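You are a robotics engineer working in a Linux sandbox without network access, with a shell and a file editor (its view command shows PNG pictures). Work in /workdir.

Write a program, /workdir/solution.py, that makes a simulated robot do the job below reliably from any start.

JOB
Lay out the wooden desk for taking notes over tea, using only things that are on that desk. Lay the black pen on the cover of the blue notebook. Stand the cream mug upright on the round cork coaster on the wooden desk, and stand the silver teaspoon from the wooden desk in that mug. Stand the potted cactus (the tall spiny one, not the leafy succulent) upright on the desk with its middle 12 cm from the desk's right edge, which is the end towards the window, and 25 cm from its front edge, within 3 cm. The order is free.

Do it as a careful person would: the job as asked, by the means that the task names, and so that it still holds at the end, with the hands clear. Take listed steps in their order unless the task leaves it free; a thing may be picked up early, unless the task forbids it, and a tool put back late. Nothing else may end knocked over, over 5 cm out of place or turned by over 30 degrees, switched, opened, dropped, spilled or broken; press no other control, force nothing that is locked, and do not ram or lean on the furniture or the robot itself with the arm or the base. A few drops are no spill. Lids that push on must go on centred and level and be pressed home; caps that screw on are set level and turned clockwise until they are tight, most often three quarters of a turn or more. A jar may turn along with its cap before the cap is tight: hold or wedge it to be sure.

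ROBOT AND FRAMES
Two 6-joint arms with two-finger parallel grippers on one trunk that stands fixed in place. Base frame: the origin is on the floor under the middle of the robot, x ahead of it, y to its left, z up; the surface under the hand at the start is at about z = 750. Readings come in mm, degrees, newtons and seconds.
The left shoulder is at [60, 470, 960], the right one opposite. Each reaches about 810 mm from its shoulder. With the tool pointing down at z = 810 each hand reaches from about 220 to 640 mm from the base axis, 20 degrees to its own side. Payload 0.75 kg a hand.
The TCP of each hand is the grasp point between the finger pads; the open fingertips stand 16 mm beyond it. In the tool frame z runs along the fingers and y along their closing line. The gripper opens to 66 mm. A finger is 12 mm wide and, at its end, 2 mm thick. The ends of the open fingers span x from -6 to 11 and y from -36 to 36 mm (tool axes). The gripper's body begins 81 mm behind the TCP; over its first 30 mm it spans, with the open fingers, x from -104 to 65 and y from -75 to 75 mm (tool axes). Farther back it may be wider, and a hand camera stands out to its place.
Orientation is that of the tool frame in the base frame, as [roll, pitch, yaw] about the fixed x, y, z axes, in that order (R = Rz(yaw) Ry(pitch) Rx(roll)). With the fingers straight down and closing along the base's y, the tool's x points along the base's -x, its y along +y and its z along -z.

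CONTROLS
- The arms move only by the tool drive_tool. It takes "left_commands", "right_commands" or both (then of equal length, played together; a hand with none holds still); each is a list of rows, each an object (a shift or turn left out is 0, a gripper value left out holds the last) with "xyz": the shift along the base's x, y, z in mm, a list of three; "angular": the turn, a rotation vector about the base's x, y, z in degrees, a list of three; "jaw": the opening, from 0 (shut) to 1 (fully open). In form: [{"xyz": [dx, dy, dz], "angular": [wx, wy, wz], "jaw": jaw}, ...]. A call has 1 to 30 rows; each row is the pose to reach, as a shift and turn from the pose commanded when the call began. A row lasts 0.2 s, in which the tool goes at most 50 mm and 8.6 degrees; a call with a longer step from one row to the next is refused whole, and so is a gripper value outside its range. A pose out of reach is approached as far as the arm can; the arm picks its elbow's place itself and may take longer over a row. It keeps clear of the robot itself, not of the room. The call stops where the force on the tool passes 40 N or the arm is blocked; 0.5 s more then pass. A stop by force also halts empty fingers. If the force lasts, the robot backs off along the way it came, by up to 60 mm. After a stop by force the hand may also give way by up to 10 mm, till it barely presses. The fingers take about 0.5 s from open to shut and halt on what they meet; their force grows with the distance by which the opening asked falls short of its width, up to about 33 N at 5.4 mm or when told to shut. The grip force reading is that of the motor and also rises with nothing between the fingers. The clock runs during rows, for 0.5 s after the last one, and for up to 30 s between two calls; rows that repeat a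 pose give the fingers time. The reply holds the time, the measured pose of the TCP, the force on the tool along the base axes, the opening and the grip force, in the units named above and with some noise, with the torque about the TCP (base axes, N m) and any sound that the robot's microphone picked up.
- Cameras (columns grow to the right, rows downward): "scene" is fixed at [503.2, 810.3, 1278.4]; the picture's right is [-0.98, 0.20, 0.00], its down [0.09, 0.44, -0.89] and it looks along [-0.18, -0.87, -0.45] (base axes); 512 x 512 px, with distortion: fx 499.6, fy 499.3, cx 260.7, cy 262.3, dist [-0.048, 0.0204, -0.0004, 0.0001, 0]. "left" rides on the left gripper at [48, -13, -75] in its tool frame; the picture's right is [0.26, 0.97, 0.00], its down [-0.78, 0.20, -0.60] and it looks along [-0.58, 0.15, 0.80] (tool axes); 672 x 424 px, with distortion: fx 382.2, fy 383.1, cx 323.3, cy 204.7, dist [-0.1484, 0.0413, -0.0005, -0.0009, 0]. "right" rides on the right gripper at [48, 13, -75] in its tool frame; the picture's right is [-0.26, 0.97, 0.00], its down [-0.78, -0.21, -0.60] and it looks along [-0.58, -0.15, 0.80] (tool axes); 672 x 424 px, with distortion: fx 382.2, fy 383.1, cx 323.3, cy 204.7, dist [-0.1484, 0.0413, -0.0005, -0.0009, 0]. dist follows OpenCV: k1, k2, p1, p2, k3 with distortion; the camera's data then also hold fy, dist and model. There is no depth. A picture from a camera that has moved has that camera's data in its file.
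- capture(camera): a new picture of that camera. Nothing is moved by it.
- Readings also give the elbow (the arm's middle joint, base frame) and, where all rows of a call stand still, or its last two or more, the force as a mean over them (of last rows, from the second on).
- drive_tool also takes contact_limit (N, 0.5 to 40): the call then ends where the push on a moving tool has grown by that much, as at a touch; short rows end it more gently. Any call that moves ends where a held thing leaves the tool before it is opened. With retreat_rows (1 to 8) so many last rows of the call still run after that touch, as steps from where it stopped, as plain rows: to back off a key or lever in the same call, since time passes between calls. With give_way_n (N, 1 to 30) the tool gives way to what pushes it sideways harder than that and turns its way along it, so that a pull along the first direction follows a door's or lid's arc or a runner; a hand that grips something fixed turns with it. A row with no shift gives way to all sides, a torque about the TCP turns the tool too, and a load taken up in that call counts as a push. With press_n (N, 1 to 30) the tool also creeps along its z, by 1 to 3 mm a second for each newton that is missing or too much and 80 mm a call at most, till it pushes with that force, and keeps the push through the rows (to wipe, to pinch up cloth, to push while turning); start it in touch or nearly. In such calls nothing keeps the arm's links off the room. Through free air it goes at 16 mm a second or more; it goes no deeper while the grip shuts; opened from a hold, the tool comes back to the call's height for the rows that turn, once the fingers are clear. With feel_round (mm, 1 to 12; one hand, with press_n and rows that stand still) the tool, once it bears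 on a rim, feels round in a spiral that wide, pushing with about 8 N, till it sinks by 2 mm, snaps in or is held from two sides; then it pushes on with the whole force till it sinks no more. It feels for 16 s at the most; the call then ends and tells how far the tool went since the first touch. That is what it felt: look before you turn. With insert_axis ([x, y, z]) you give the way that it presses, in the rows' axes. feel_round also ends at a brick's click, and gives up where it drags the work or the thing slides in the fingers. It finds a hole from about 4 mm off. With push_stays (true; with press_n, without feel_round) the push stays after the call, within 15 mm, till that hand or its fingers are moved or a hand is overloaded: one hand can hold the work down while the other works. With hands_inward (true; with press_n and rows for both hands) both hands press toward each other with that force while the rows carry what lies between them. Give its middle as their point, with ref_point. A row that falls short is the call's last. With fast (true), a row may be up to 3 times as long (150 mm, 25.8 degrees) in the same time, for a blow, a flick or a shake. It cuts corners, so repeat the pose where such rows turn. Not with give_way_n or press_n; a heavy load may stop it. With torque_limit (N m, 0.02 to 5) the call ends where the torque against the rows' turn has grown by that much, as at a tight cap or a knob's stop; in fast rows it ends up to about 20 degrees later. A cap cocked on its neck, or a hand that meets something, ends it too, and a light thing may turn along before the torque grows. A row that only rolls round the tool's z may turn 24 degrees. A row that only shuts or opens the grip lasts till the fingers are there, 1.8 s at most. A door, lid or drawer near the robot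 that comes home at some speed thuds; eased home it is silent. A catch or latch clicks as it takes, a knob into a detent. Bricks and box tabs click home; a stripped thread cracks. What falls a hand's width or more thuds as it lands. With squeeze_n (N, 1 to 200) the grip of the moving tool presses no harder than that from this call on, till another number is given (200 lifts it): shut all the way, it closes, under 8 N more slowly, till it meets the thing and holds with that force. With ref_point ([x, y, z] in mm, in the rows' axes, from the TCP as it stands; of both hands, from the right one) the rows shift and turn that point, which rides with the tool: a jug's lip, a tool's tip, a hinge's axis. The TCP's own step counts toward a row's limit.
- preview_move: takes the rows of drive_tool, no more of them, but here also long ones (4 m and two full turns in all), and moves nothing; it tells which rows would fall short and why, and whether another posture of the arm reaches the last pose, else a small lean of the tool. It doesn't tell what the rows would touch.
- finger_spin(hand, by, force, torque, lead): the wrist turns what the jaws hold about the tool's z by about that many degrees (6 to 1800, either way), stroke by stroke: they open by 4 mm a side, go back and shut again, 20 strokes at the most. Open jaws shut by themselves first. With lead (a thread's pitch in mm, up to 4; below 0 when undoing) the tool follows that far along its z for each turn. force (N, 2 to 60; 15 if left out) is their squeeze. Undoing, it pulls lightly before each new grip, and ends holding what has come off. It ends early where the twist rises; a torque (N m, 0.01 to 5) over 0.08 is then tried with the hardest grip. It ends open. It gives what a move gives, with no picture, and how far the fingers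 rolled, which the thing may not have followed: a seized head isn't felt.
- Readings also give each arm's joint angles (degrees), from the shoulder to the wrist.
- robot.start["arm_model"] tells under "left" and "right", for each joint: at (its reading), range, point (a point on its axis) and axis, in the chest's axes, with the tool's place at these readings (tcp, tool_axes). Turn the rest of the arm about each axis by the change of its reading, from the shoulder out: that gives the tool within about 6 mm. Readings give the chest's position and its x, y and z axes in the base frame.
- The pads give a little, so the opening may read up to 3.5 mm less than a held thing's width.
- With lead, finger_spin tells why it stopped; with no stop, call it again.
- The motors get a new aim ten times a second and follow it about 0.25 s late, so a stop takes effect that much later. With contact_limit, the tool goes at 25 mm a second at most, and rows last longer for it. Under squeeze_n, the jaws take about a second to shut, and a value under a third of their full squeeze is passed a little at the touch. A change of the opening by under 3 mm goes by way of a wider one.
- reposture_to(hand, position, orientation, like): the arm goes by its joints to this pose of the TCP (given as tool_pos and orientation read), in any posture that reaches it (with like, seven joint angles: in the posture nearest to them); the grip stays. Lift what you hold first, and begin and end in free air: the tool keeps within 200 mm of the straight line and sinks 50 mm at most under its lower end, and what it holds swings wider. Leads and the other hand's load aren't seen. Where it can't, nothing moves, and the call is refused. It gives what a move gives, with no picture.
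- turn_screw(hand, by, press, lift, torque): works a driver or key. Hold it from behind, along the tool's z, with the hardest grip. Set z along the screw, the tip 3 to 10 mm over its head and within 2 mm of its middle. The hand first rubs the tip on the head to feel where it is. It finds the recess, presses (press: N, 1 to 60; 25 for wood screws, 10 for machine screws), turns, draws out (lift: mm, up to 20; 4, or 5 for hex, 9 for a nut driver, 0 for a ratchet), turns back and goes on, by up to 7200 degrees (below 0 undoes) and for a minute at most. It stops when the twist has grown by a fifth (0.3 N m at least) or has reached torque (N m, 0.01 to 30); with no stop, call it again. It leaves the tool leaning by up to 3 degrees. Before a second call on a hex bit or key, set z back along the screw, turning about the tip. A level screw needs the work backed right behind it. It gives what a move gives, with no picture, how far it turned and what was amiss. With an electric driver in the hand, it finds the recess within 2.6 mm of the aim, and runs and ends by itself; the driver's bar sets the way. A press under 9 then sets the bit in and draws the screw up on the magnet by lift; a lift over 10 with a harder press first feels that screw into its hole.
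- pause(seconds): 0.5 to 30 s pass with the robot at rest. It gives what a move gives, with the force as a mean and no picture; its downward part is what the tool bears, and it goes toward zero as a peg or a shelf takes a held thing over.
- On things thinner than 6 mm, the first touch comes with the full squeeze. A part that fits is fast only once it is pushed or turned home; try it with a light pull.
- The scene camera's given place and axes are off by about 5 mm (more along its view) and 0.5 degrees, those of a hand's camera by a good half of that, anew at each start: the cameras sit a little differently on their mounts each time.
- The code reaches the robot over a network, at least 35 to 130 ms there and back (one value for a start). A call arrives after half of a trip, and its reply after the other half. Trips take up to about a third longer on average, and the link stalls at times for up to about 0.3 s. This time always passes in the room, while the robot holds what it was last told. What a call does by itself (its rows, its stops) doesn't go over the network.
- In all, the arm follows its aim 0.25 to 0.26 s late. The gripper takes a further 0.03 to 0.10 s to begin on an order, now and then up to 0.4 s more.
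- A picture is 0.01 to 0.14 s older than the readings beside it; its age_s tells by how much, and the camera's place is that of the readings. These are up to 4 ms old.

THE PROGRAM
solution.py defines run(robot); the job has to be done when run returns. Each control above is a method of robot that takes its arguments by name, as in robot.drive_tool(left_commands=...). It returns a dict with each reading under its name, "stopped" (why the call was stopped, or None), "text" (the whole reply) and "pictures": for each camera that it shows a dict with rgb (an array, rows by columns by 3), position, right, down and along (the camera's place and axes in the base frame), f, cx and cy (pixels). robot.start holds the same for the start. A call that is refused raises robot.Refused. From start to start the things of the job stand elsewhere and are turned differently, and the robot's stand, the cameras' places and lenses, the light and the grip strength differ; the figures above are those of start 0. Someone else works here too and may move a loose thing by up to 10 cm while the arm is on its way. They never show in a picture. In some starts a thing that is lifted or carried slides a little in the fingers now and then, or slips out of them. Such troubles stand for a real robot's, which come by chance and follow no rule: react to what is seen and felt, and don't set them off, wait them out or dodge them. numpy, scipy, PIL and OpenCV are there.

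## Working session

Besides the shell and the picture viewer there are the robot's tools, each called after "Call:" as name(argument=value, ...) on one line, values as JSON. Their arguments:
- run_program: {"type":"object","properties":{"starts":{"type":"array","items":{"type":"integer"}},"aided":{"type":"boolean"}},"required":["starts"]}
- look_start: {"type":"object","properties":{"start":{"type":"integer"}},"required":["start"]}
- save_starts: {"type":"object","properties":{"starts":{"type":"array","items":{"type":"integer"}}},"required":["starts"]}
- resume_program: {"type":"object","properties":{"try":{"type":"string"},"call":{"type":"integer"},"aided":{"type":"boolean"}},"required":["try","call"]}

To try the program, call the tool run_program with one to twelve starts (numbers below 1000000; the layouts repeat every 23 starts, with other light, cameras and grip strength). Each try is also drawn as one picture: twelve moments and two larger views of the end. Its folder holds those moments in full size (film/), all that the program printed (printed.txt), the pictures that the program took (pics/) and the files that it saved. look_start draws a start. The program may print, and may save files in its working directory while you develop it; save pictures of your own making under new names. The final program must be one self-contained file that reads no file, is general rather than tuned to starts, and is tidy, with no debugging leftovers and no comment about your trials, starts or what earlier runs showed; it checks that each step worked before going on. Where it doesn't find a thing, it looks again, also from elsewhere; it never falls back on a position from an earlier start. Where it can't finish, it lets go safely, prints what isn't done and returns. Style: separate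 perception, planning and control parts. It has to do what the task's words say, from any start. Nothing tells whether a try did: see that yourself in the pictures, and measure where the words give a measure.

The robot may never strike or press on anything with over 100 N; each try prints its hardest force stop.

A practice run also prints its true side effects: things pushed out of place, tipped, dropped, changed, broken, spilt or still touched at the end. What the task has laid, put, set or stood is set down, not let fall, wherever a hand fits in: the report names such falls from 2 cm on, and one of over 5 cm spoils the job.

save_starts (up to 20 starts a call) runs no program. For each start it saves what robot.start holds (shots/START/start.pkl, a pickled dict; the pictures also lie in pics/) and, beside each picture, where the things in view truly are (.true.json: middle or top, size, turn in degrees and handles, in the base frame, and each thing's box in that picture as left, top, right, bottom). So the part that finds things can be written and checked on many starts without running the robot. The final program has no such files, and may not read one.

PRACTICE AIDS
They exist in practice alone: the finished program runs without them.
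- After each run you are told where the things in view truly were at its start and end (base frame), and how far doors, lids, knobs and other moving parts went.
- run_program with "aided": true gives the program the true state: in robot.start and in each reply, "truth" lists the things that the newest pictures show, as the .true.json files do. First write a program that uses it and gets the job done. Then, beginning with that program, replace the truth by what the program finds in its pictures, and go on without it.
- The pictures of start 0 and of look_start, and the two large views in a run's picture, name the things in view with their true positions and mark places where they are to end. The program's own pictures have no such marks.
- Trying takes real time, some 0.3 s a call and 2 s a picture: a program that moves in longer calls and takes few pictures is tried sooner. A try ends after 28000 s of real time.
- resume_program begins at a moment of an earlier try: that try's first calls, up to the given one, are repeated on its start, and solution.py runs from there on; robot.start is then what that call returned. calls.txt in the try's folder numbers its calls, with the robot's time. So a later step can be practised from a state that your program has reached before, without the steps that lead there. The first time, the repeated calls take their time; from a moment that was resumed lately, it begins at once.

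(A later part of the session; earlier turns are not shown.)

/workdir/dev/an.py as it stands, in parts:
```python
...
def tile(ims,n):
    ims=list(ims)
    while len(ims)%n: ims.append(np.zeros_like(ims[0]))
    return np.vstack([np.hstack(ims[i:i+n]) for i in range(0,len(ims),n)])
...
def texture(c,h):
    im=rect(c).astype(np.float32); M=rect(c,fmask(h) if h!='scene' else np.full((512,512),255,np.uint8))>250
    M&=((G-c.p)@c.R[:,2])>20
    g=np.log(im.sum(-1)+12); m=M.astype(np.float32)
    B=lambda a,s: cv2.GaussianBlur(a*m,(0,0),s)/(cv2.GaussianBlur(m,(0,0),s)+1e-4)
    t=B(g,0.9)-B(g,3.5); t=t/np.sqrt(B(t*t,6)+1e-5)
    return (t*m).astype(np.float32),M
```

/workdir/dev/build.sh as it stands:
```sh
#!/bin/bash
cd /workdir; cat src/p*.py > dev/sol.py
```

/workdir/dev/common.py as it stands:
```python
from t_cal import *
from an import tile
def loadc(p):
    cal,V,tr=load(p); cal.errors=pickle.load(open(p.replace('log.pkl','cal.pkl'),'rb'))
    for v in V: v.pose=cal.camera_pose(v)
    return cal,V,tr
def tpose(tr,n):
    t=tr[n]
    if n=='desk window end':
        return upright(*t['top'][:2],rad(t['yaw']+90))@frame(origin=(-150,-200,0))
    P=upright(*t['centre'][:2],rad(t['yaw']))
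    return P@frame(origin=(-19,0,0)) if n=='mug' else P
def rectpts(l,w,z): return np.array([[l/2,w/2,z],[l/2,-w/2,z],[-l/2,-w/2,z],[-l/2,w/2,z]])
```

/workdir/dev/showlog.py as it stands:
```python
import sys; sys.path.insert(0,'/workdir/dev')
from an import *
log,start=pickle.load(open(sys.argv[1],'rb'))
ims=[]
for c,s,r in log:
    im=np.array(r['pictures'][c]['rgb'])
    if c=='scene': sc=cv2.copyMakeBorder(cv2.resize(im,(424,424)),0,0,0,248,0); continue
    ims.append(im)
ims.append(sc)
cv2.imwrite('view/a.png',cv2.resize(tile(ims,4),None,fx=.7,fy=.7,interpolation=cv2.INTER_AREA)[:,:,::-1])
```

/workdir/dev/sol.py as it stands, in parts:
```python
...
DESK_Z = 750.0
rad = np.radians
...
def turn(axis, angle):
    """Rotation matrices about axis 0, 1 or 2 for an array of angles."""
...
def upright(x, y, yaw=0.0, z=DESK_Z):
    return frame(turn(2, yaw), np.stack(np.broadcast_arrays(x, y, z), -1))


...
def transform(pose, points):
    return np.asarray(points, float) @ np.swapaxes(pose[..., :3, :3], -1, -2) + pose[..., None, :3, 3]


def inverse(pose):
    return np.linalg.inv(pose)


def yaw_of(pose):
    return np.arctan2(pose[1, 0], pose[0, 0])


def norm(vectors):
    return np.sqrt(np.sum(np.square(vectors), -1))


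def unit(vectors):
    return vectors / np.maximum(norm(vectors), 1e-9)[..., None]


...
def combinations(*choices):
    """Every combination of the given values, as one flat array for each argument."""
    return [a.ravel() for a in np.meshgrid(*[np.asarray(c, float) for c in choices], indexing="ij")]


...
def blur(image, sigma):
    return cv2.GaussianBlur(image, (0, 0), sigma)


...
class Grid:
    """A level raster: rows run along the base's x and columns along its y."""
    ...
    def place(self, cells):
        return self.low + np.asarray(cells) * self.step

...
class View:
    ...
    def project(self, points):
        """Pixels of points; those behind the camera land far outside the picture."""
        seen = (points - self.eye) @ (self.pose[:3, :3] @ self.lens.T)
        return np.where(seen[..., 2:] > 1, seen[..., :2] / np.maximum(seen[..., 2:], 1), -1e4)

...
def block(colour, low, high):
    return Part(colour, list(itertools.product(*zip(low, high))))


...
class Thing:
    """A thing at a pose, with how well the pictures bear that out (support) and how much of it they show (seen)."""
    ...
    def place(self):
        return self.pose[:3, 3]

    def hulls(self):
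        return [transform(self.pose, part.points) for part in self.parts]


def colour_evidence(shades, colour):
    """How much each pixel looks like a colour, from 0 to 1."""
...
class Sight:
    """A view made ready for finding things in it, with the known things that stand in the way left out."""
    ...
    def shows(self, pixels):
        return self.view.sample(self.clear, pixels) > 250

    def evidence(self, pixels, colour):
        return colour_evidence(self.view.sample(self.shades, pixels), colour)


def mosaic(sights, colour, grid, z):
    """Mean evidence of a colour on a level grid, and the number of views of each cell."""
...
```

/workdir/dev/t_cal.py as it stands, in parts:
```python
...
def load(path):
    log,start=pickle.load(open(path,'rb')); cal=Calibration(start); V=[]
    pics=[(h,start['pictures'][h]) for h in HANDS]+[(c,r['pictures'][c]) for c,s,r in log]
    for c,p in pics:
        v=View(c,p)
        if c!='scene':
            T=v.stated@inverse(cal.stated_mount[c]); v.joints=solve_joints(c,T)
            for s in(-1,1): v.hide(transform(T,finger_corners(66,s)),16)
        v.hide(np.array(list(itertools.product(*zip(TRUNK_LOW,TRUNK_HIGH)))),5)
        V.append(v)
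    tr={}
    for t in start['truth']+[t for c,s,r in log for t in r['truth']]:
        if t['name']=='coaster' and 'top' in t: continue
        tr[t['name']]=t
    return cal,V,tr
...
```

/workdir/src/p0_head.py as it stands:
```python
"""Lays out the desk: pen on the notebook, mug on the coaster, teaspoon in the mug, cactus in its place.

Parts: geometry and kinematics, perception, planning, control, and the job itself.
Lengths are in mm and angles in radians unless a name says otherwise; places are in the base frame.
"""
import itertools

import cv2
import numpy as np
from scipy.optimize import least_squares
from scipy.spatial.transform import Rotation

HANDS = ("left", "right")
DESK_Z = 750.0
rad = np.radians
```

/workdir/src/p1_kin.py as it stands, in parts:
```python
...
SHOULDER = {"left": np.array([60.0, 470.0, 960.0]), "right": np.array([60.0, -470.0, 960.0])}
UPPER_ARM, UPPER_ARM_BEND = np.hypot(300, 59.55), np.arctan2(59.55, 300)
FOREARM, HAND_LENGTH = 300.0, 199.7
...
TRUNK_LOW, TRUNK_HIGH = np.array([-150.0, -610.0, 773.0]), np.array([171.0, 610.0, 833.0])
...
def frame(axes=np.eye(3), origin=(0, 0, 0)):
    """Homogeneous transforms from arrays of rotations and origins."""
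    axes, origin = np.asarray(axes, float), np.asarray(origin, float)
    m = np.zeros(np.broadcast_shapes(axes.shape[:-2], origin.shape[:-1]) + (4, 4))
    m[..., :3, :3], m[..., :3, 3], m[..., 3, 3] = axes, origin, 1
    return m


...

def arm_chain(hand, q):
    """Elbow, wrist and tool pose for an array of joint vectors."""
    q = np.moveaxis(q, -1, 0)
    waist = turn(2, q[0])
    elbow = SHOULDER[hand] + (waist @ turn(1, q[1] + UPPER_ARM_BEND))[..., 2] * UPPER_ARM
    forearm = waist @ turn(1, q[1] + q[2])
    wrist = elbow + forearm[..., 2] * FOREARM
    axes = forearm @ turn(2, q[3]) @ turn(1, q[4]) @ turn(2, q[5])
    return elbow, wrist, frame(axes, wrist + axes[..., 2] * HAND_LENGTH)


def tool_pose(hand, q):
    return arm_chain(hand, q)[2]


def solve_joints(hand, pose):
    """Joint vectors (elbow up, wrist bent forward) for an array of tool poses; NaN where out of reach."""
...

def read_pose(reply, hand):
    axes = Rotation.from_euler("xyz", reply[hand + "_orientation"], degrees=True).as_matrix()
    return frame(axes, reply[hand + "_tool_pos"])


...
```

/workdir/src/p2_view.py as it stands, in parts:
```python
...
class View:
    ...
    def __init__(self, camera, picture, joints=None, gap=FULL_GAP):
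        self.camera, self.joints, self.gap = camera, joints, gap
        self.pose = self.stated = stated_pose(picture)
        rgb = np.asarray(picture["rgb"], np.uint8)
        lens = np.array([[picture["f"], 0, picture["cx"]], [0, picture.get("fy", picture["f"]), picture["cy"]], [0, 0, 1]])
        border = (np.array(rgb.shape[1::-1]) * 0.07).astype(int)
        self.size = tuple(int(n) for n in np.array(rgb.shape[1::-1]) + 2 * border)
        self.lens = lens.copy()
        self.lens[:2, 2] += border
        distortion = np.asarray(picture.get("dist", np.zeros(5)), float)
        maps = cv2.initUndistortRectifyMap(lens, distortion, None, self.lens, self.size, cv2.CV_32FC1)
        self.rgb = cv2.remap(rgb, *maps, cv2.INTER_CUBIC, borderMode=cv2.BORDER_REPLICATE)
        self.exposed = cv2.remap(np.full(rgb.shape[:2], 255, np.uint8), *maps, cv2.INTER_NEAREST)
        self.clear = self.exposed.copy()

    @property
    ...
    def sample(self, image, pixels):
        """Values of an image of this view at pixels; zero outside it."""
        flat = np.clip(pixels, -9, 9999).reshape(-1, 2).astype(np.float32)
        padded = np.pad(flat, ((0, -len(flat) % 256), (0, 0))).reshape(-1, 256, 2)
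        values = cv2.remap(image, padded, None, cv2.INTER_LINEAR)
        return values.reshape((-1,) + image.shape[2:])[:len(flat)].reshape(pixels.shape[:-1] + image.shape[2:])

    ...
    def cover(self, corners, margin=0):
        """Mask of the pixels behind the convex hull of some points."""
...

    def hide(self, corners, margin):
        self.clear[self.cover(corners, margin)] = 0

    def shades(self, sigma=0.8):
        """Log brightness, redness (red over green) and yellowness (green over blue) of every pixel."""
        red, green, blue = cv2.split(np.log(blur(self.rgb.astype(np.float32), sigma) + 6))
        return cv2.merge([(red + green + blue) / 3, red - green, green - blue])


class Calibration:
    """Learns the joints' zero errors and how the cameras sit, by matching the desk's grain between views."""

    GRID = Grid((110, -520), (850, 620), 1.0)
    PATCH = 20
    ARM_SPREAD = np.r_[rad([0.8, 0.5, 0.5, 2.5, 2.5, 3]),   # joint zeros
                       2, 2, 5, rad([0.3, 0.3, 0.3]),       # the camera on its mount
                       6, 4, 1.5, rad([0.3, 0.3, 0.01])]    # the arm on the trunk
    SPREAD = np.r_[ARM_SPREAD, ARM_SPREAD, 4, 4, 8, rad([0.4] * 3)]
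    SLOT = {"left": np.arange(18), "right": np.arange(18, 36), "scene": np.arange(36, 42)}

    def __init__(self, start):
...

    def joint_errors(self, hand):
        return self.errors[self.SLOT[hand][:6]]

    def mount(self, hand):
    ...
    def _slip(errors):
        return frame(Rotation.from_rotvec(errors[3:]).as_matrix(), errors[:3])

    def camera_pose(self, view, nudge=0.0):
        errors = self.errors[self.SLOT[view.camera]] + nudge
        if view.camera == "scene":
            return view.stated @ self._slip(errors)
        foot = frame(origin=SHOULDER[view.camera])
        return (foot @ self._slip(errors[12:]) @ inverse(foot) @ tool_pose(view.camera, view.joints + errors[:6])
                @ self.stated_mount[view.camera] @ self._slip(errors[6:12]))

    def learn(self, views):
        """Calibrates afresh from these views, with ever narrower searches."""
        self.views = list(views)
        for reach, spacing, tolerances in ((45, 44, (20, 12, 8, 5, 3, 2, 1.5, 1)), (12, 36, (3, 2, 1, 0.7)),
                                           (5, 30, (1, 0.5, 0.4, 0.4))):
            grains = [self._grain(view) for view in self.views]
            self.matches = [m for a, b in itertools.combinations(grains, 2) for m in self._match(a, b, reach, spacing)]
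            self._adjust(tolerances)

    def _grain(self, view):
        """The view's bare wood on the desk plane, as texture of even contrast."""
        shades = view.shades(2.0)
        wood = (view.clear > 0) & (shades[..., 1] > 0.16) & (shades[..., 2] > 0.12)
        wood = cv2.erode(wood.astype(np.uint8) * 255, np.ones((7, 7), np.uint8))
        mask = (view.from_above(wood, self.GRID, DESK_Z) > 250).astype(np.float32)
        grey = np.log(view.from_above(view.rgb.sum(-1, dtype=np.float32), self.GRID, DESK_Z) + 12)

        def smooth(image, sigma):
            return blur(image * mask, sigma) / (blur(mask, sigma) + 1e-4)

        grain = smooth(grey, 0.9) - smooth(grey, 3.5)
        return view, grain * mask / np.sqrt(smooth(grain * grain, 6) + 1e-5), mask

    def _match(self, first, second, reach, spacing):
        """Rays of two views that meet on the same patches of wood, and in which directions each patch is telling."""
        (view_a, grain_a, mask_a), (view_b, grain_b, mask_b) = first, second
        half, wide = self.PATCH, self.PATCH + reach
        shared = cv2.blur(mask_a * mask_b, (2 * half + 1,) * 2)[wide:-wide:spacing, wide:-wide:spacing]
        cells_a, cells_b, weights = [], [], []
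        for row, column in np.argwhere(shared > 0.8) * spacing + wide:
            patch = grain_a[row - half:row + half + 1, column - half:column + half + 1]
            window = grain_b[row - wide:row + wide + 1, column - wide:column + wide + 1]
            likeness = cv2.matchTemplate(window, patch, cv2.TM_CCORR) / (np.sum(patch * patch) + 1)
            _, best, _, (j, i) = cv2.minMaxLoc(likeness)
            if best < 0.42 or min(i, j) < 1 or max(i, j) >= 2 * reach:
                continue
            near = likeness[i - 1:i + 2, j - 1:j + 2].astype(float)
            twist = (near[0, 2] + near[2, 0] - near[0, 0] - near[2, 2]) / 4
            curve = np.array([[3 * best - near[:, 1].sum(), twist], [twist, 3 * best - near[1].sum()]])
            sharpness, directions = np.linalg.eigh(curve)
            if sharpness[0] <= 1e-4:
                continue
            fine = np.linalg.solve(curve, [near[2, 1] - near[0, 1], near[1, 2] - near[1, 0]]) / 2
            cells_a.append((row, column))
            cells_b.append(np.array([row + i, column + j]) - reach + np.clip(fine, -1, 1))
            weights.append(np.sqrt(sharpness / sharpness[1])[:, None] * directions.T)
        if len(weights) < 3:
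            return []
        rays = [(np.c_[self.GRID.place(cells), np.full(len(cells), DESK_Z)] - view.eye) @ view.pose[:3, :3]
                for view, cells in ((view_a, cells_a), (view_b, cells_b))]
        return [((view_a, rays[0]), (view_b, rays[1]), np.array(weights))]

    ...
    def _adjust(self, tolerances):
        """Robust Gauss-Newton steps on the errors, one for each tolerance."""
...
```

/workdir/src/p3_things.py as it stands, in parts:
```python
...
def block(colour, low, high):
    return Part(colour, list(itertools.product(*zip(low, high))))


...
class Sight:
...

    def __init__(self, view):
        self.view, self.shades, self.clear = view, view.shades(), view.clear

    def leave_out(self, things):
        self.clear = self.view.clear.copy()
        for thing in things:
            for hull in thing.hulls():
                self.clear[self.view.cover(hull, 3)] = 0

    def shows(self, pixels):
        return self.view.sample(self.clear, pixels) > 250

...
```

```bash
cd /workdir && cat > src/p4_room.py <<'E'
# ======================================================================================================
# Perception: the desk and what else stands on it
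# ======================================================================================================

DESK_GRID = Grid((-60, -760), (940, 640), 2.0)


class Desk:
    """The desk top: a frame at its front right corner, x along the right edge and y along the front edge."""

    DEPTH = 720.0

    def __init__(self, pose, right_seen, front_seen):
        self.pose, self.right_seen, self.front_seen = pose, right_seen, front_seen

    def local(self, places):
        return (np.asarray(places)[..., :2] - self.pose[:2, 3]) @ self.pose[:2, :2]

    def holds(self, places, margin=0.0):
        local = self.local(places)
        return (local > margin).all(-1) & (local[..., 0] < self.DEPTH - margin)

    def point(self, from_front, from_right):
        return transform(self.pose, [[from_front, from_right, 0]])[0]


def wood_border(wood, shown, length):
    """First row from which on there is wood, and along how many cells that step is seen."""
    def band(image, anchor):
        return cv2.blur(image, (1, 6), anchor=(0, anchor), borderType=cv2.BORDER_CONSTANT)

    both = (band(shown, 0) > 0.8) & (band(shown, 5) > 0.8)
    steps = (both * (band(wood, 0) - 1.5 * np.roll(band(wood, 5), 1, 0)))[:, length].sum(1)
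    steps -= 0.01 * np.cumsum(np.maximum(wood[:, length] - 0.6, 0).sum(1))
    return int(np.argmax(steps)), steps.max()


def find_desk(sights):
    """Finds the right and front edges as the straight borders of the wood's colour on the desk plane."""
    grid = DESK_GRID
    wood, views = mosaic(sights, "wood", grid, DESK_Z)
    layers, middle, size = cv2.merge([wood, (views > 0).astype(np.float32)]), np.array(grid.shape) / 2, 760

    def fit(yaw):
        axes = turn(2, yaw)[:2, :2]
        origin = middle - axes @ [size / 2, size / 2]
        turned, shown = cv2.split(cv2.warpAffine(layers, np.c_[axes[::-1, ::-1], origin[::-1]], (size, size),
                                                 flags=cv2.INTER_LINEAR | cv2.WARP_INVERSE_MAP))
        column, right = wood_border(turned.T.copy(), shown.T.copy(), slice(None))
        row, front = wood_border(turned, shown, slice(column, column + 300))
        if front * grid.step < 40:
            row = int(np.argmax((turned[:, column:column + 100] > 0.7).sum(1) > 20))
        corner = grid.place(origin + axes @ [row - 0.5, column - 0.5])
        return right + max(front, 0), Desk(upright(*corner, yaw), right * grid.step > 100, front * grid.step >= 40), right*2, front*2

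    rough = max(rad(np.arange(-60, 61, 2)), key=lambda yaw: fit(yaw)[0])
    return max((fit(rough + d) for d in rad(np.arange(-1.5, 1.6, 0.25))), key=lambda pair: pair[0])[1:]


def screen_points(sights):
    """Points of the lit screen, from picture features that two views share."""
    sift, features = cv2.SIFT_create(contrastThreshold=0.02), []
    for sight in sights:
        lit = cv2.blur(colour_evidence(sight.shades, "blue"), (41, 41)) > 0.4
        keys, marks = sift.detectAndCompute(sight.view.rgb, (lit * sight.view.clear).astype(np.uint8))
        if len(keys) > 10:
            rays = np.array([key.pt + (1,) for key in keys]) @ (sight.view.pose[:3, :3] @ inverse(sight.view.lens)).T
            features.append((sight.view.eye, unit(rays), marks))
    points = [np.zeros((0, 3))]
    for (eye_a, rays_a, marks_a), (eye_b, rays_b, marks_b) in itertools.combinations(features, 2):
        pairs = [m for m, n in cv2.BFMatcher().knnMatch(marks_a, marks_b, k=2) if m.distance < 0.85 * n.distance]
        a, b = rays_a[[m.queryIdx for m in pairs]], rays_b[[m.trainIdx for m in pairs]]
        square = np.cross(a, b)
        sine = np.maximum(norm(square), 1e-6)
        depth = np.sum(np.cross(eye_b - eye_a, b) * square, 1) / sine ** 2
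        meet = (np.abs(square @ (eye_b - eye_a)) < 1.5 * sine) & (sine > 0.07) & (depth > 80) & (depth < 1500)
        points.append((eye_a + a * depth[:, None])[meet])
    points = np.vstack(points)
    return points[points[:, 2] > DESK_Z + 60]


def find_monitor(sights):
    """The monitor as an upright slab round the lit screen, or None."""
    points = screen_points(sights)
    if len(points) < 12:
        return None
    lines = [(points[i, :2], unit(points[j, :2] - points[i, :2]))
             for i, j in np.random.default_rng(0).integers(len(points), size=(300, 2)) if norm(points[i] - points[j]) > 30]
    on_screen = max((np.abs((points[:, :2] - p) @ [d[1], -d[0]]) < 5 for p, d in lines), key=np.sum, default=[])
    if np.sum(on_screen) < 12:
        return None
    middle = points[on_screen, :2].mean(0)
    away = np.linalg.eigh(np.cov(points[on_screen, :2].T))[1][:, 0]
    pose = upright(*middle, np.arctan2(*(away * np.sign(away @ middle))[::-1]))
    along, up = np.arange(-600, 600, 4.0), np.arange(130, 400, 8.0)
    plane = transform(pose, np.stack(combinations([0], along, up), -1)).reshape(len(along), len(up), 3)
    lit = shown = 0
    for sight in sights:
        if (pose[:3, 3] - sight.view.eye) @ pose[:3, 0] > 100:
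            pixels = sight.view.project(plane)
            shown, lit = shown + sight.shows(pixels), lit + sight.shows(pixels) * sight.evidence(pixels, "blue")
    columns = along[(lit > 0.5 * shown + 0.1).sum(1) >= 5]
    if len(columns) < 40:
        return None
    print(len(points),on_screen.sum(),columns.max()-columns.min(),len(columns)*4)
    return Thing("monitor", pose, [block("blue", (-4, columns.min() - 22, 65), (32, columns.max() + 22, 380))])


E
dev/build.sh
cat > dev/t9.py <<'E'
from t8 import *
out=[]
for p in sys.argv[1:]:
    cal,V,tr=loadc(p); S=[Sight(v) for v in V if v.camera!='scene']; D=inverse(tpose(tr,'desk window end'))
    t=time.time(); d,a,b=find_desk(S); E=D@d.pose; t1=time.time()
    m=find_monitor(S)
    print(p,E[:2,3],np.degrees(yaw_of(E)).round(2),round(a),round(b),'mon',None if m is None else transform(D,m.hulls()[0])[[0,2],:2].ravel(),'%.1f %.1f'%(t1-t,time.time()-t1))
    w,c=mosaic(S,'wood',DESK_GRID,750); out.append(np.dstack([w*255,w*255,w*255+(c==0)*80]).astype(np.uint8))
cv2.imwrite('view/a.png',cv2.resize(tile(out,4),None,fx=.6,fy=.6))
E
python3 dev/t9.py runs/008_start{1..12}/log.pkl
```

```text
167 153 480.0 484
runs/008_start1/log.pkl [ 51.03 -13.36] 0.5 267 115 mon [ 496.29  231.65  755.30  687.17] 1.0 0.9
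74 61 480.0 396
runs/008_start2/log.pkl [ 0.42 -6.18] 0.25 287 397 mon [ 494.46  234.43  752.68  690.39] 1.0 0.7
99 96 480.0 484
runs/008_start3/log.pkl [-3.00 -7.00] 0.0 183 204 mon [ 498.98  235.59  753.37  693.70] 0.8 0.6
112 100 476.0 468
runs/008_start4/log.pkl [  3.44 -11.34] 0.5 271 301 mon [ 501.33  235.15  754.35  689.44] 0.9 0.7
127 109 480.0 484
runs/008_start5/log.pkl [-1.00 -5.00] 0.0 291 320 mon [ 495.30  234.96  756.23  689.37] 0.9 0.7
90 85 400.0 296
runs/008_start6/log.pkl [  9.47 -20.43] 0.75 189 390 mon [ 535.30  290.37  751.80  678.01] 0.9 0.7
105 102 480.0 484
runs/008_start7/log.pkl [44.41 -4.21] 0.25 472 309 mon [ 494.77  235.74  753.72  691.28] 0.9 0.7
326 285 476.0 480
runs/008_start8/log.pkl [  3.13 -18.82] 1.0 96 37 mon [ 502.02  229.84  755.04  684.13] 0.9 0.7
runs/008_start9/log.pkl [838.75  -7.89] 89.75 73 291 mon None 0.9 0.7
216 185 480.0 420
runs/008_start10/log.pkl [ 3.00 -5.00] 0.0 396 502 mon [ 498.73  233.89  756.50  690.10] 0.9 0.7
53 44 512.0 492
runs/008_start11/log.pkl [  3.01 -10.90] 0.5 179 97 mon [ 487.58  202.78  753.50  691.06] 0.9 0.7
88 77 480.0 444
runs/008_start12/log.pkl [ 1.84 -6.92] 0.5 330 182 mon [ 499.34  237.91  756.09  694.70] 1.1 0.8
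```

View /workdir/view/a.png

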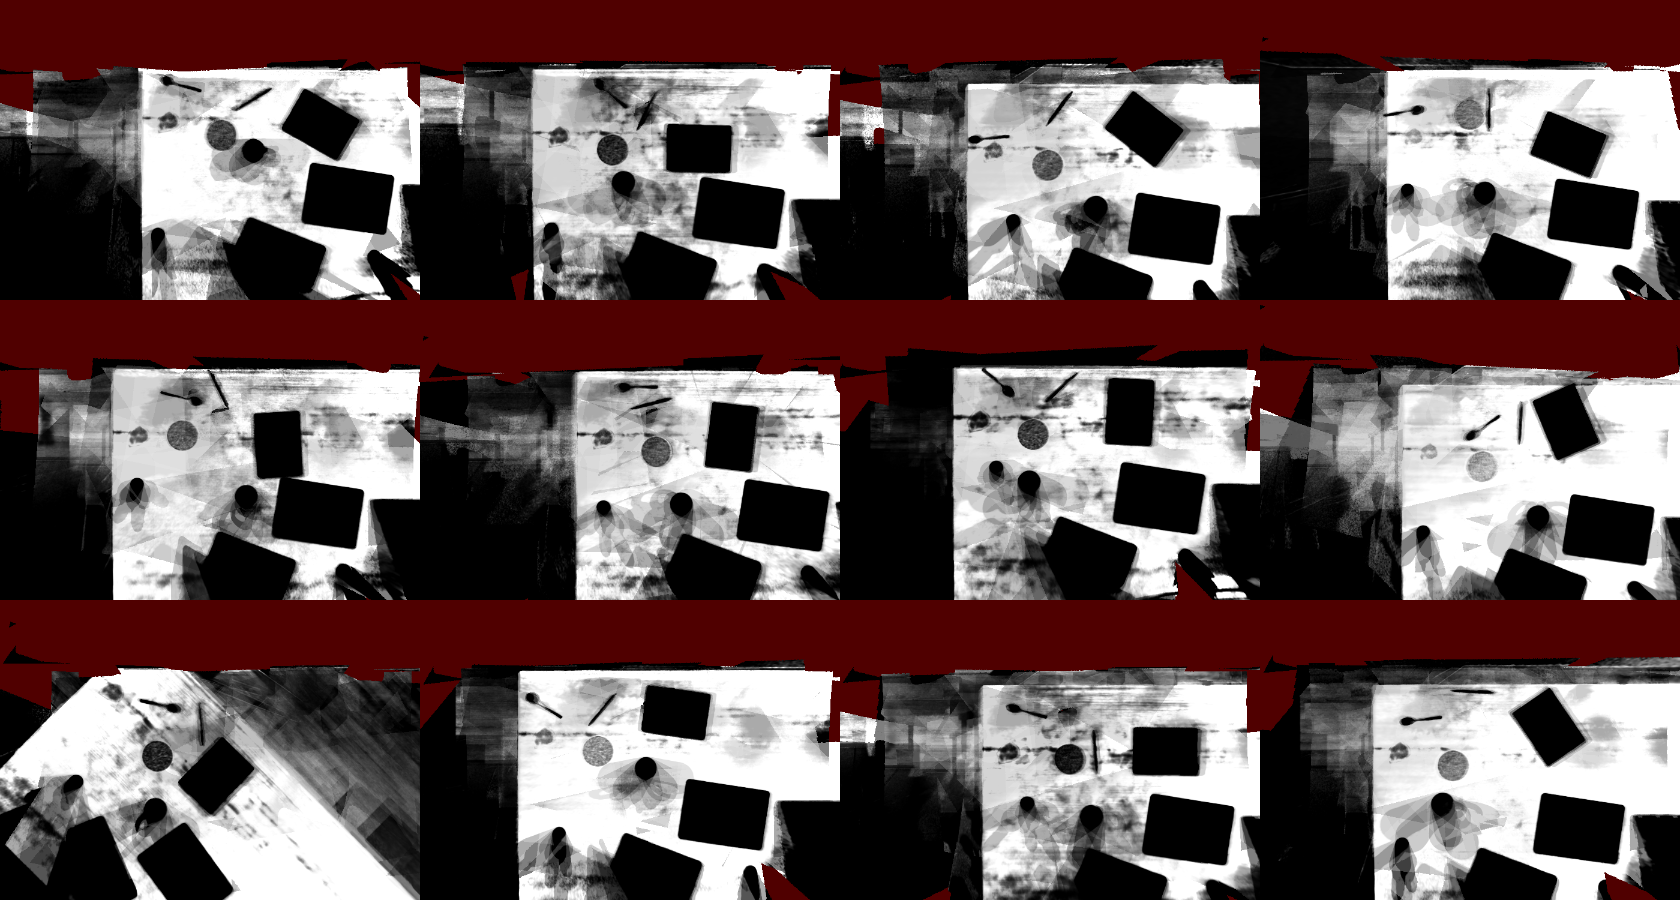

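```bash
cd /workdir && python3 dev/showlog.py runs/008_start9/log.pkl
```

```text
(no output)
```

View /workdir/view/a.png

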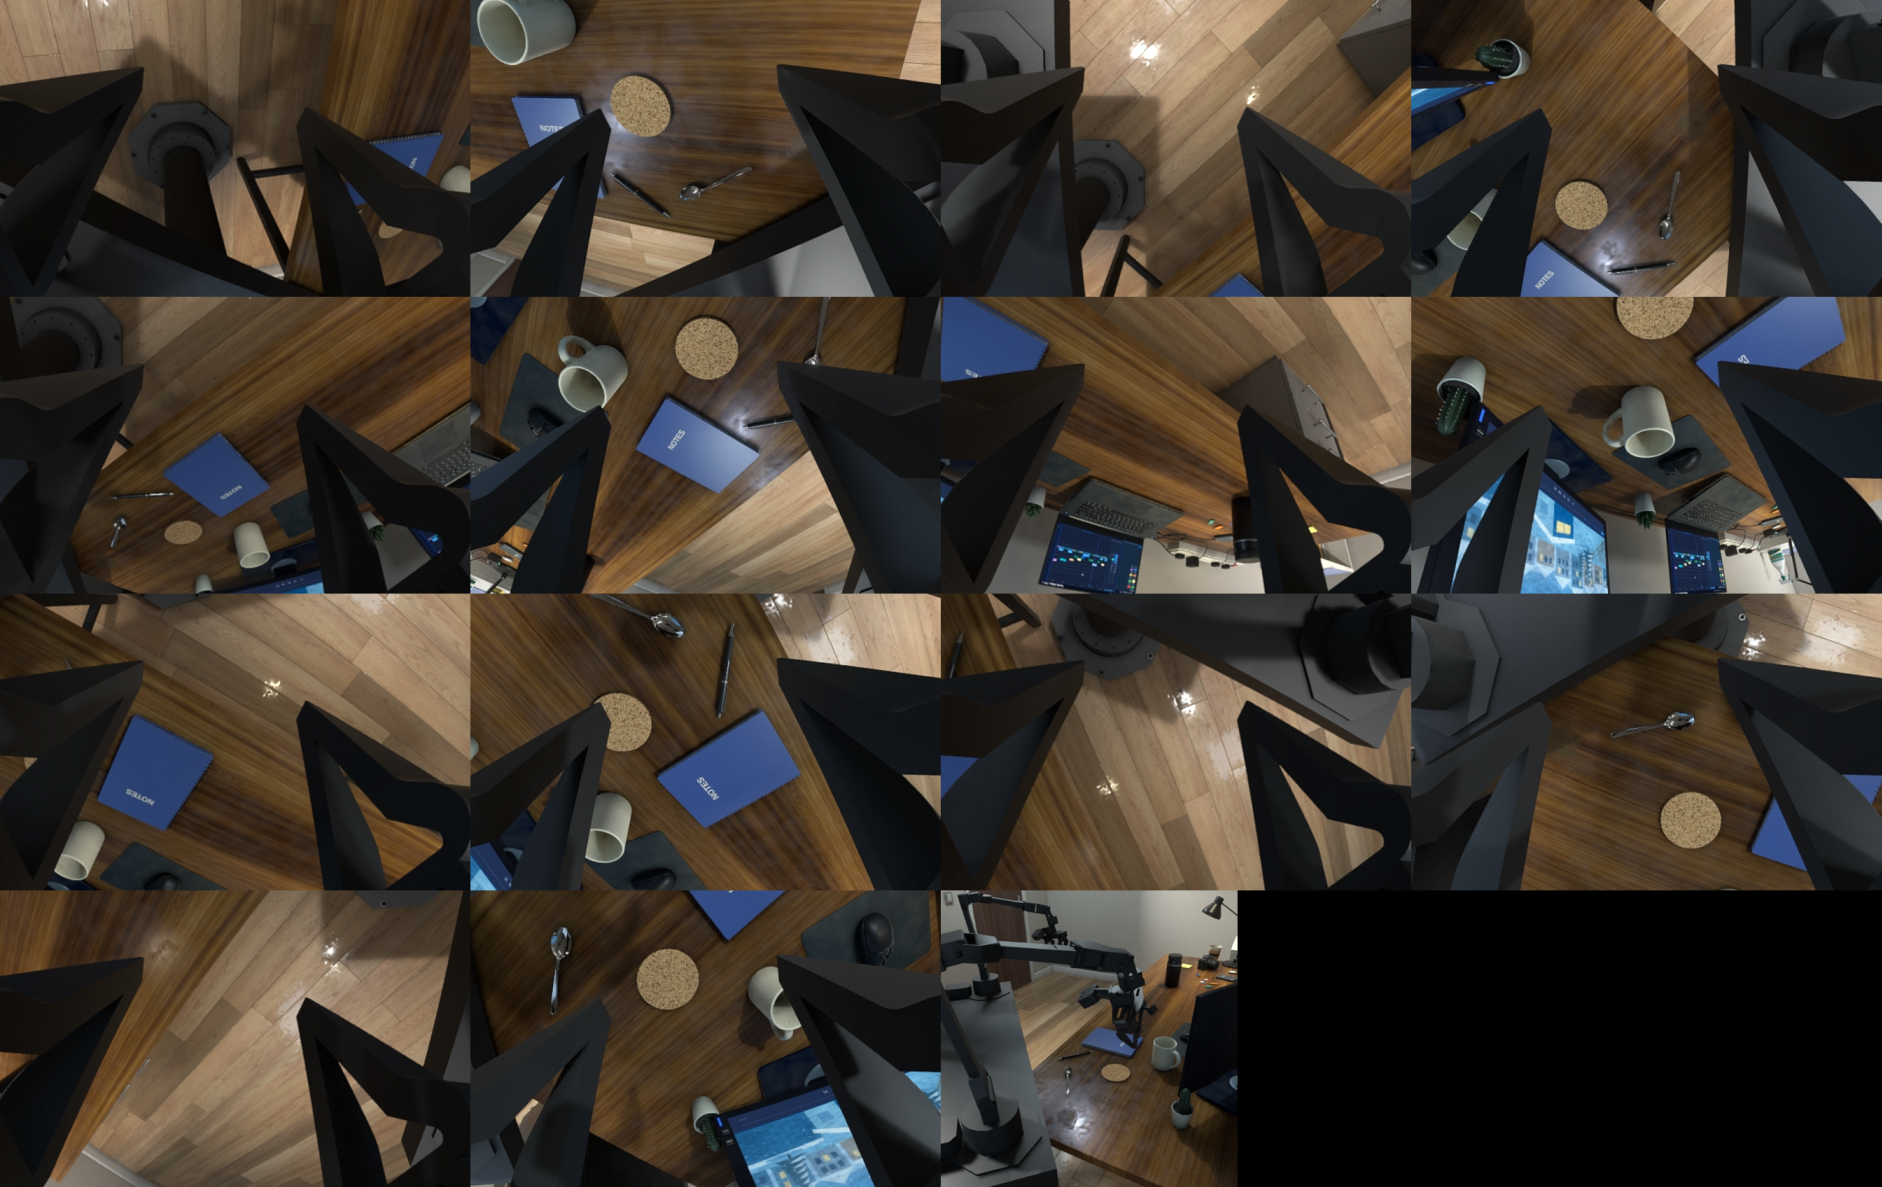

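```bash
cd /workdir && python3 - <<'E'
s=open('src/p2_view.py').read()
a=s.index('    def learn(self, views):'); b=s.index('    def _grain(self')
s=s[:a]+'''    def learn(self, views):
        """Calibrates afresh from these views, with ever narrower searches."""
        self.views = list(views)
        self._rematch(45, 44, (20, 12, 8, 5, 3, 2, 1.5, 1))
        self._rematch(12, 36, (3, 2, 1, 0.7))
        self.polish()

    def polish(self, things=()):
        """A last narrow round, in which the things known by now are not taken for desk."""
        self._rematch(5, 30, (1, 0.5, 0.4, 0.4), things)

    def extend(self, view, things):
        """Takes one more view into the calibration, so that it also holds at that posture."""
        grain = self._grain(view, things)
        self.views.append(view)
        self.matches += [m for other in self.grains for m in self._match(grain, other, 6, 24)]
        self._adjust((2, 1, 0.5, 0.4))

    def _rematch(self, reach, spacing, tolerances, things=()):
        self.grains = [self._grain(view, things) for view in self.views]
        self.matches = [m for a, b in itertools.combinations(self.grains, 2) for m in self._match(a, b, reach, spacing)]
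        self._adjust(tolerances)

'''+s[b:]
s=s.replace('def _grain(self, view):','def _grain(self, view, things):')
s=s.replace("wood = (view.clear > 0) & (shades","wood = (view.without(things) > 0) & (shades")
s=s.replace("return view, grain * mask / np.sqrt(smooth(grain * grain, 6) + 1e-5), mask","return Grain(view, view.pose, grain * mask / np.sqrt(smooth(grain * grain, 6) + 1e-5), mask > 0)")
s=s.replace("        (view_a, grain_a, mask_a), (view_b, grain_b, mask_b) = first, second\n","")
s=s.replace("cv2.blur(mask_a * mask_b, (2 * half + 1,) * 2)[wide:-wide:spacing, wide:-wide:spacing]","cv2.blur(np.float32(first.mask & second.mask), (2 * half + 1,) * 2)")
s=s.replace("np.argwhere(shared > 0.8)","np.argwhere(shared[wide:-wide:spacing, wide:-wide:spacing] > 0.8)")
s=s.replace("grain_a[","first.texture[").replace("grain_b[","second.texture[")
s=s.replace('''        rays = [(np.c_[self.GRID.place(cells), np.full(len(cells), DESK_Z)] - view.eye) @ view.pose[:3, :3]
                for view, cells in ((view_a, cells_a), (view_b, cells_b))]
        return [((view_a, rays[0]), (view_b, rays[1]), np.array(weights))]''','''        rays = [transform(inverse(grain.pose), np.c_[self.GRID.place(cells), np.full(len(cells), DESK_Z)])
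                for grain, cells in ((first, cells_a), (second, cells_b))]
        return [((first.view, rays[0]), (second.view, rays[1]), np.array(weights))]''')
s=s.replace('class Calibration:','Grain = namedtuple("Grain", "view pose texture mask")\n\n\nclass Calibration:')
s=s.replace('''    def hide(self, corners, margin):
        self.clear[self.cover(corners, margin)] = 0
''','''    def hide(self, corners, margin):
        self.clear[self.cover(corners, margin)] = 0

    def without(self, things):
        """The clear pixels that show neither the trunk nor one of these things."""
        clear = self.clear.copy()
        for hull in [box_corners(TRUNK_LOW - [8, 8, 2], TRUNK_HIGH + 8)] + [h for t in things for h in t.hulls()]:
            clear[self.cover(hull, 3)] = 0
        return clear
''')
s=s.replace('''        self.exposed = cv2.remap(np.full(rgb.shape[:2], 255, np.uint8), *maps, cv2.INTER_NEAREST)
        self.clear = self.exposed.copy()
''','''        self.clear = cv2.remap(np.full(rgb.shape[:2], 255, np.uint8), *maps, cv2.INTER_NEAREST)
''')
s=s.replace("Grid((110, -520), (850, 620), 1.0)","Grid((110, -620), (850, 600), 1.0)")
s=s.replace('''    def joint_errors(self, hand):
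        return self.errors[self.SLOT[hand][:6]]
''','''    def arm(self, hand, nudge=0.0):
        errors = self.errors[self.SLOT[hand]] + nudge
        return ArmModel(frame(origin=SHOULDER[hand]) @ self._slip(errors[12:]), errors[:6])
''')
s=s.replace('''        foot = frame(origin=SHOULDER[view.camera])
        return (foot @ self._slip(errors[12:]) @ inverse(foot) @ tool_pose(view.camera, view.joints + errors[:6])
                @ self.stated_mount[view.camera] @ self._slip(errors[6:12]))''','''        return self.arm(view.camera, nudge).pose(view.joints) @ self.stated_mount[view.camera] @ self._slip(errors[6:12])''')
open('src/p2_view.py','w').write(s)

s=open('src/p0_head.py').read()
s=s.replace("import itertools\n","import itertools\nfrom collections import namedtuple\n")
open('src/p0_head.py','w').write(s)

s=open('src/p1_kin.py').read()
a=s.index('def arm_chain'); b=s.index('def read_pose')
s=s[:a]+'''def box_corners(low, high):
    return np.array(list(itertools.product(*zip(low, high))), float)


class ArmModel:
    """Kinematics of one arm in terms of its joint readings, given its shoulder's frame and the joints' zero errors."""

    def __init__(self, shoulder, zeros=0.0):
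        self.shoulder, self.zeros = shoulder, zeros

    def chain(self, joints):
        """Elbow, wrist and tool pose for an array of joint vectors."""
        q = np.moveaxis(joints + self.zeros, -1, 0)
        waist = self.shoulder[:3, :3] @ turn(2, q[0])
        elbow = self.shoulder[:3, 3] + (waist @ turn(1, q[1] + UPPER_ARM_BEND))[..., 2] * UPPER_ARM
        forearm = waist @ turn(1, q[1] + q[2])
        wrist = elbow + forearm[..., 2] * FOREARM
        axes = forearm @ turn(2, q[3]) @ turn(1, q[4]) @ turn(2, q[5])
        return elbow, wrist, frame(axes, wrist + axes[..., 2] * HAND_LENGTH)

    def pose(self, joints):
        return self.chain(joints)[2]

    def solve(self, pose):
        """Joint vectors (elbow up, wrist bent forward) for an array of tool poses; NaN where out of reach."""
        pose = inverse(self.shoulder) @ pose
        wrist = pose[..., :3, 3] - pose[..., :3, 2] * HAND_LENGTH
        reach = norm(wrist)
        with np.errstate(invalid="ignore"):
            bend = np.arccos((reach ** 2 - UPPER_ARM ** 2 - FOREARM ** 2) / (2 * UPPER_ARM * FOREARM))
        waist = np.arctan2(wrist[..., 1], wrist[..., 0])
        lean = np.arccos(wrist[..., 2] / reach) - np.arctan2(FOREARM * np.sin(bend), UPPER_ARM + FOREARM * np.cos(bend))
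        m = np.swapaxes(turn(2, waist) @ turn(1, lean + bend), -1, -2) @ pose[..., :3, :3]
        q = [waist, lean - UPPER_ARM_BEND, bend + UPPER_ARM_BEND, np.arctan2(m[..., 1, 2], m[..., 0, 2]),
             np.arccos(np.clip(m[..., 2, 2], -1, 1)), np.arctan2(m[..., 2, 1], -m[..., 2, 0])]
        return np.stack(q, -1) - self.zeros


NOMINAL_ARM = {hand: ArmModel(frame(origin=SHOULDER[hand])) for hand in HANDS}


'''+s[b:]
open('src/p1_kin.py','w').write(s)

s=open('src/p3_things.py').read()
s=s.replace("list(itertools.product(*zip(low, high)))","box_corners(low, high)")
a=s.index('    def __init__(self, view):\n        self.view, self.shades'); b=s.index('    def shows')
s=s[:a]+'''    def __init__(self, view):
        self.view, self.shades, self.clear = view, view.shades(), view.without(())

    def leave_out(self, things):
        self.clear = self.view.without(things)

'''+s[b:]
open('src/p3_things.py','w').write(s)

s=open('src/p4_room.py').read()
a=s.index('def wood_border'); b=s.index('def screen_points')
s=s[:a]+'''def desk_surface(grains):
    """Points at which several views agree on the grain, which lie on the desk, and the direction across the grain."""
    total, squares = sum(g.texture for g in grains), sum(g.texture ** 2 for g in grains)
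    count = sum(g.mask.astype(np.float32) for g in grains)
    agreement = blur((total ** 2 - squares) / np.maximum(count * (count - 1), 1), 5)
    agreed = cv2.morphologyEx(np.uint8(agreement > 0.3), cv2.MORPH_OPEN, np.ones((25, 25), np.uint8)) > 0
    slopes = np.stack([slope[agreed] for slope in np.gradient(total)])
    across = np.linalg.eigh(slopes @ slopes.T)[1][:, 1]
    return Calibration.GRID.place(np.argwhere(agreed)), np.arctan2(*(across * np.sign(across[0]))[::-1])


def edge_step(sights, pose, axis, offsets):
    """How sharply the wood ends at lines that lie at offsets along one axis of a frame, and how much of each is seen."""
    along = np.arange(0, 700, 4.0)
    local = np.zeros((len(offsets), len(along), 3))
    local[..., axis], local[..., 1 - axis] = offsets[:, None], along
    total, count = np.zeros(local.shape[:2]), np.zeros(local.shape[:2])
    for sight in sights:
        over_desk = (sight.view.eye - pose[:3, 3]) @ pose[:3, axis] > offsets[:, None] - 20
        inner, outer = [sight.view.project(transform(pose, local) + d * pose[:3, axis]) for d in (4, -4)]
        jump = sight.view.sample(sight.shades, inner) - sight.view.sample(sight.shades, outer)
        shown = sight.shows(inner) & sight.shows(outer) & over_desk
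        total += shown * np.clip(jump @ [-0.1, 1, 0.5], -0.25, 0.25)
        count += shown
    seen = np.sum(count > 0, 1)
    return np.sum(total / np.maximum(count, 1), 1) / (seen + 12), seen * 4.0


def find_desk(grains, sights):
    """Finds the front and right edges as the lines, just outside the grain that was seen, at which the wood ends."""
    points, rough_yaw = desk_surface(grains)
    if len(points) < 20000:
        return None
    fits = []
    for yaw in rough_yaw + rad(np.arange(-3, 3.1, 0.4)):
        axes = turn(2, yaw)[:2, :2]
        pose = upright(*axes @ np.percentile(points[::20] @ axes, 0.2, axis=0), yaw)
        edges = []
        for axis in (0, 1):
            offsets = np.arange(-130, 16, 2.0)
            steps = np.convolve(edge_step(sights, pose, axis, offsets)[0], [0.3, 0.4, 0.3], "same")
            edges.append((steps.max(), offsets[steps.argmax()] if steps.max() > 0.08 else 0.0))
        (front, x), (right, y) = edges
        fits.append((front + right, Desk(pose @ frame(origin=(x, y, 0)), right > 0.08, front > 0.08),front,right))
    return max(fits, key=lambda fit: fit[0])[1:]


'''+s[b:]
open('src/p4_room.py','w').write(s)

s=open('dev/t_cal.py').read()
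s=s.replace("solve_joints(c,T)","NOMINAL_ARM[c].solve(T)").replace("        v.hide(np.array(list(itertools.product(*zip(TRUNK_LOW,TRUNK_HIGH)))),5)\n","")
open('dev/t_cal.py','w').write(s)
E
dev/build.sh
cat > dev/t9.py <<'E'
from t8 import *
out=[]
for p in sys.argv[1:]:
    cal,V,tr=loadc(p); S=[Sight(v) for v in V if v.camera!='scene']; D=inverse(tpose(tr,'desk window end'))
    g=[cal._grain(v,()) for v in V]
    t=time.time(); d,a,b=find_desk(g,S); E=D@d.pose; t1=time.time(); pts,y=desk_surface(g)
    print(p,transform(E,[[250,120,0]])[0,:2]-[250,120],np.degrees([yaw_of(E),y]),'front %.2f right %.2f'%(a,b),len(pts),np.percentile(d.local(pts),.2,axis=0),'%.1f'%(t1-t))
E
python3 dev/t9.py runs/008_start{1..12}/log.pkl
```

```text
runs/008_start1/log.pkl [ 54.44 -12.37] [ 0.63  0.03] front 0.09 right 0.11 261685 [28.01 -0.43] 0.8
runs/008_start2/log.pkl [ 2.88 -3.76] [ 0.15 -0.05] front 0.14 right 0.10 404925 [ 2.02  5.85] 0.8
runs/008_start3/log.pkl [-1.35 -5.69] [-0.21 -0.41] front 0.15 right 0.12 357153 [-3.97  2.90] 0.8
runs/008_start4/log.pkl [ 5.06 -6.33] [ 0.01 -0.19] front 0.22 right 0.16 386960 [ 0.00  4.31] 0.8
runs/008_start5/log.pkl [ 0.96 -1.80] [-0.42 -0.22] front 0.11 right 0.11 422469 [ 1.99 -4.16] 0.8
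runs/008_start6/log.pkl [ 0.29 -7.99] [-0.84 -0.24] front 0.21 right 0.09 356891 [ 1.93 -2.57] 0.7
runs/008_start7/log.pkl [54.62 -1.97] [-0.27 -0.07] front 0.00 right 0.14 385983 [-0.10  3.81] 0.8
runs/008_start8/log.pkl [ 1.45 -8.41] [-0.37 -0.17] front 0.14 right 0.08 372451 [-6.02  0.27] 0.8
runs/008_start9/log.pkl [ 0.20 -7.42] [ -0.05 -44.85] front 0.10 right 0.17 370811 [-4.44 15.99] 0.8
runs/008_start10/log.pkl [ 3.95 -3.98] [-0.01 -0.21] front 0.23 right 0.16 404674 [ 4.01  1.00] 0.8
runs/008_start11/log.pkl [ 2.99 -6.53] [ 0.14 -0.06] front 0.13 right 0.06 384044 [-4.00 -0.13] 0.8
runs/008_start12/log.pkl [ 1.64 -2.15] [ 0.05  0.25] front 0.17 right 0.14 414434 [-6.07  1.00] 0.8
```

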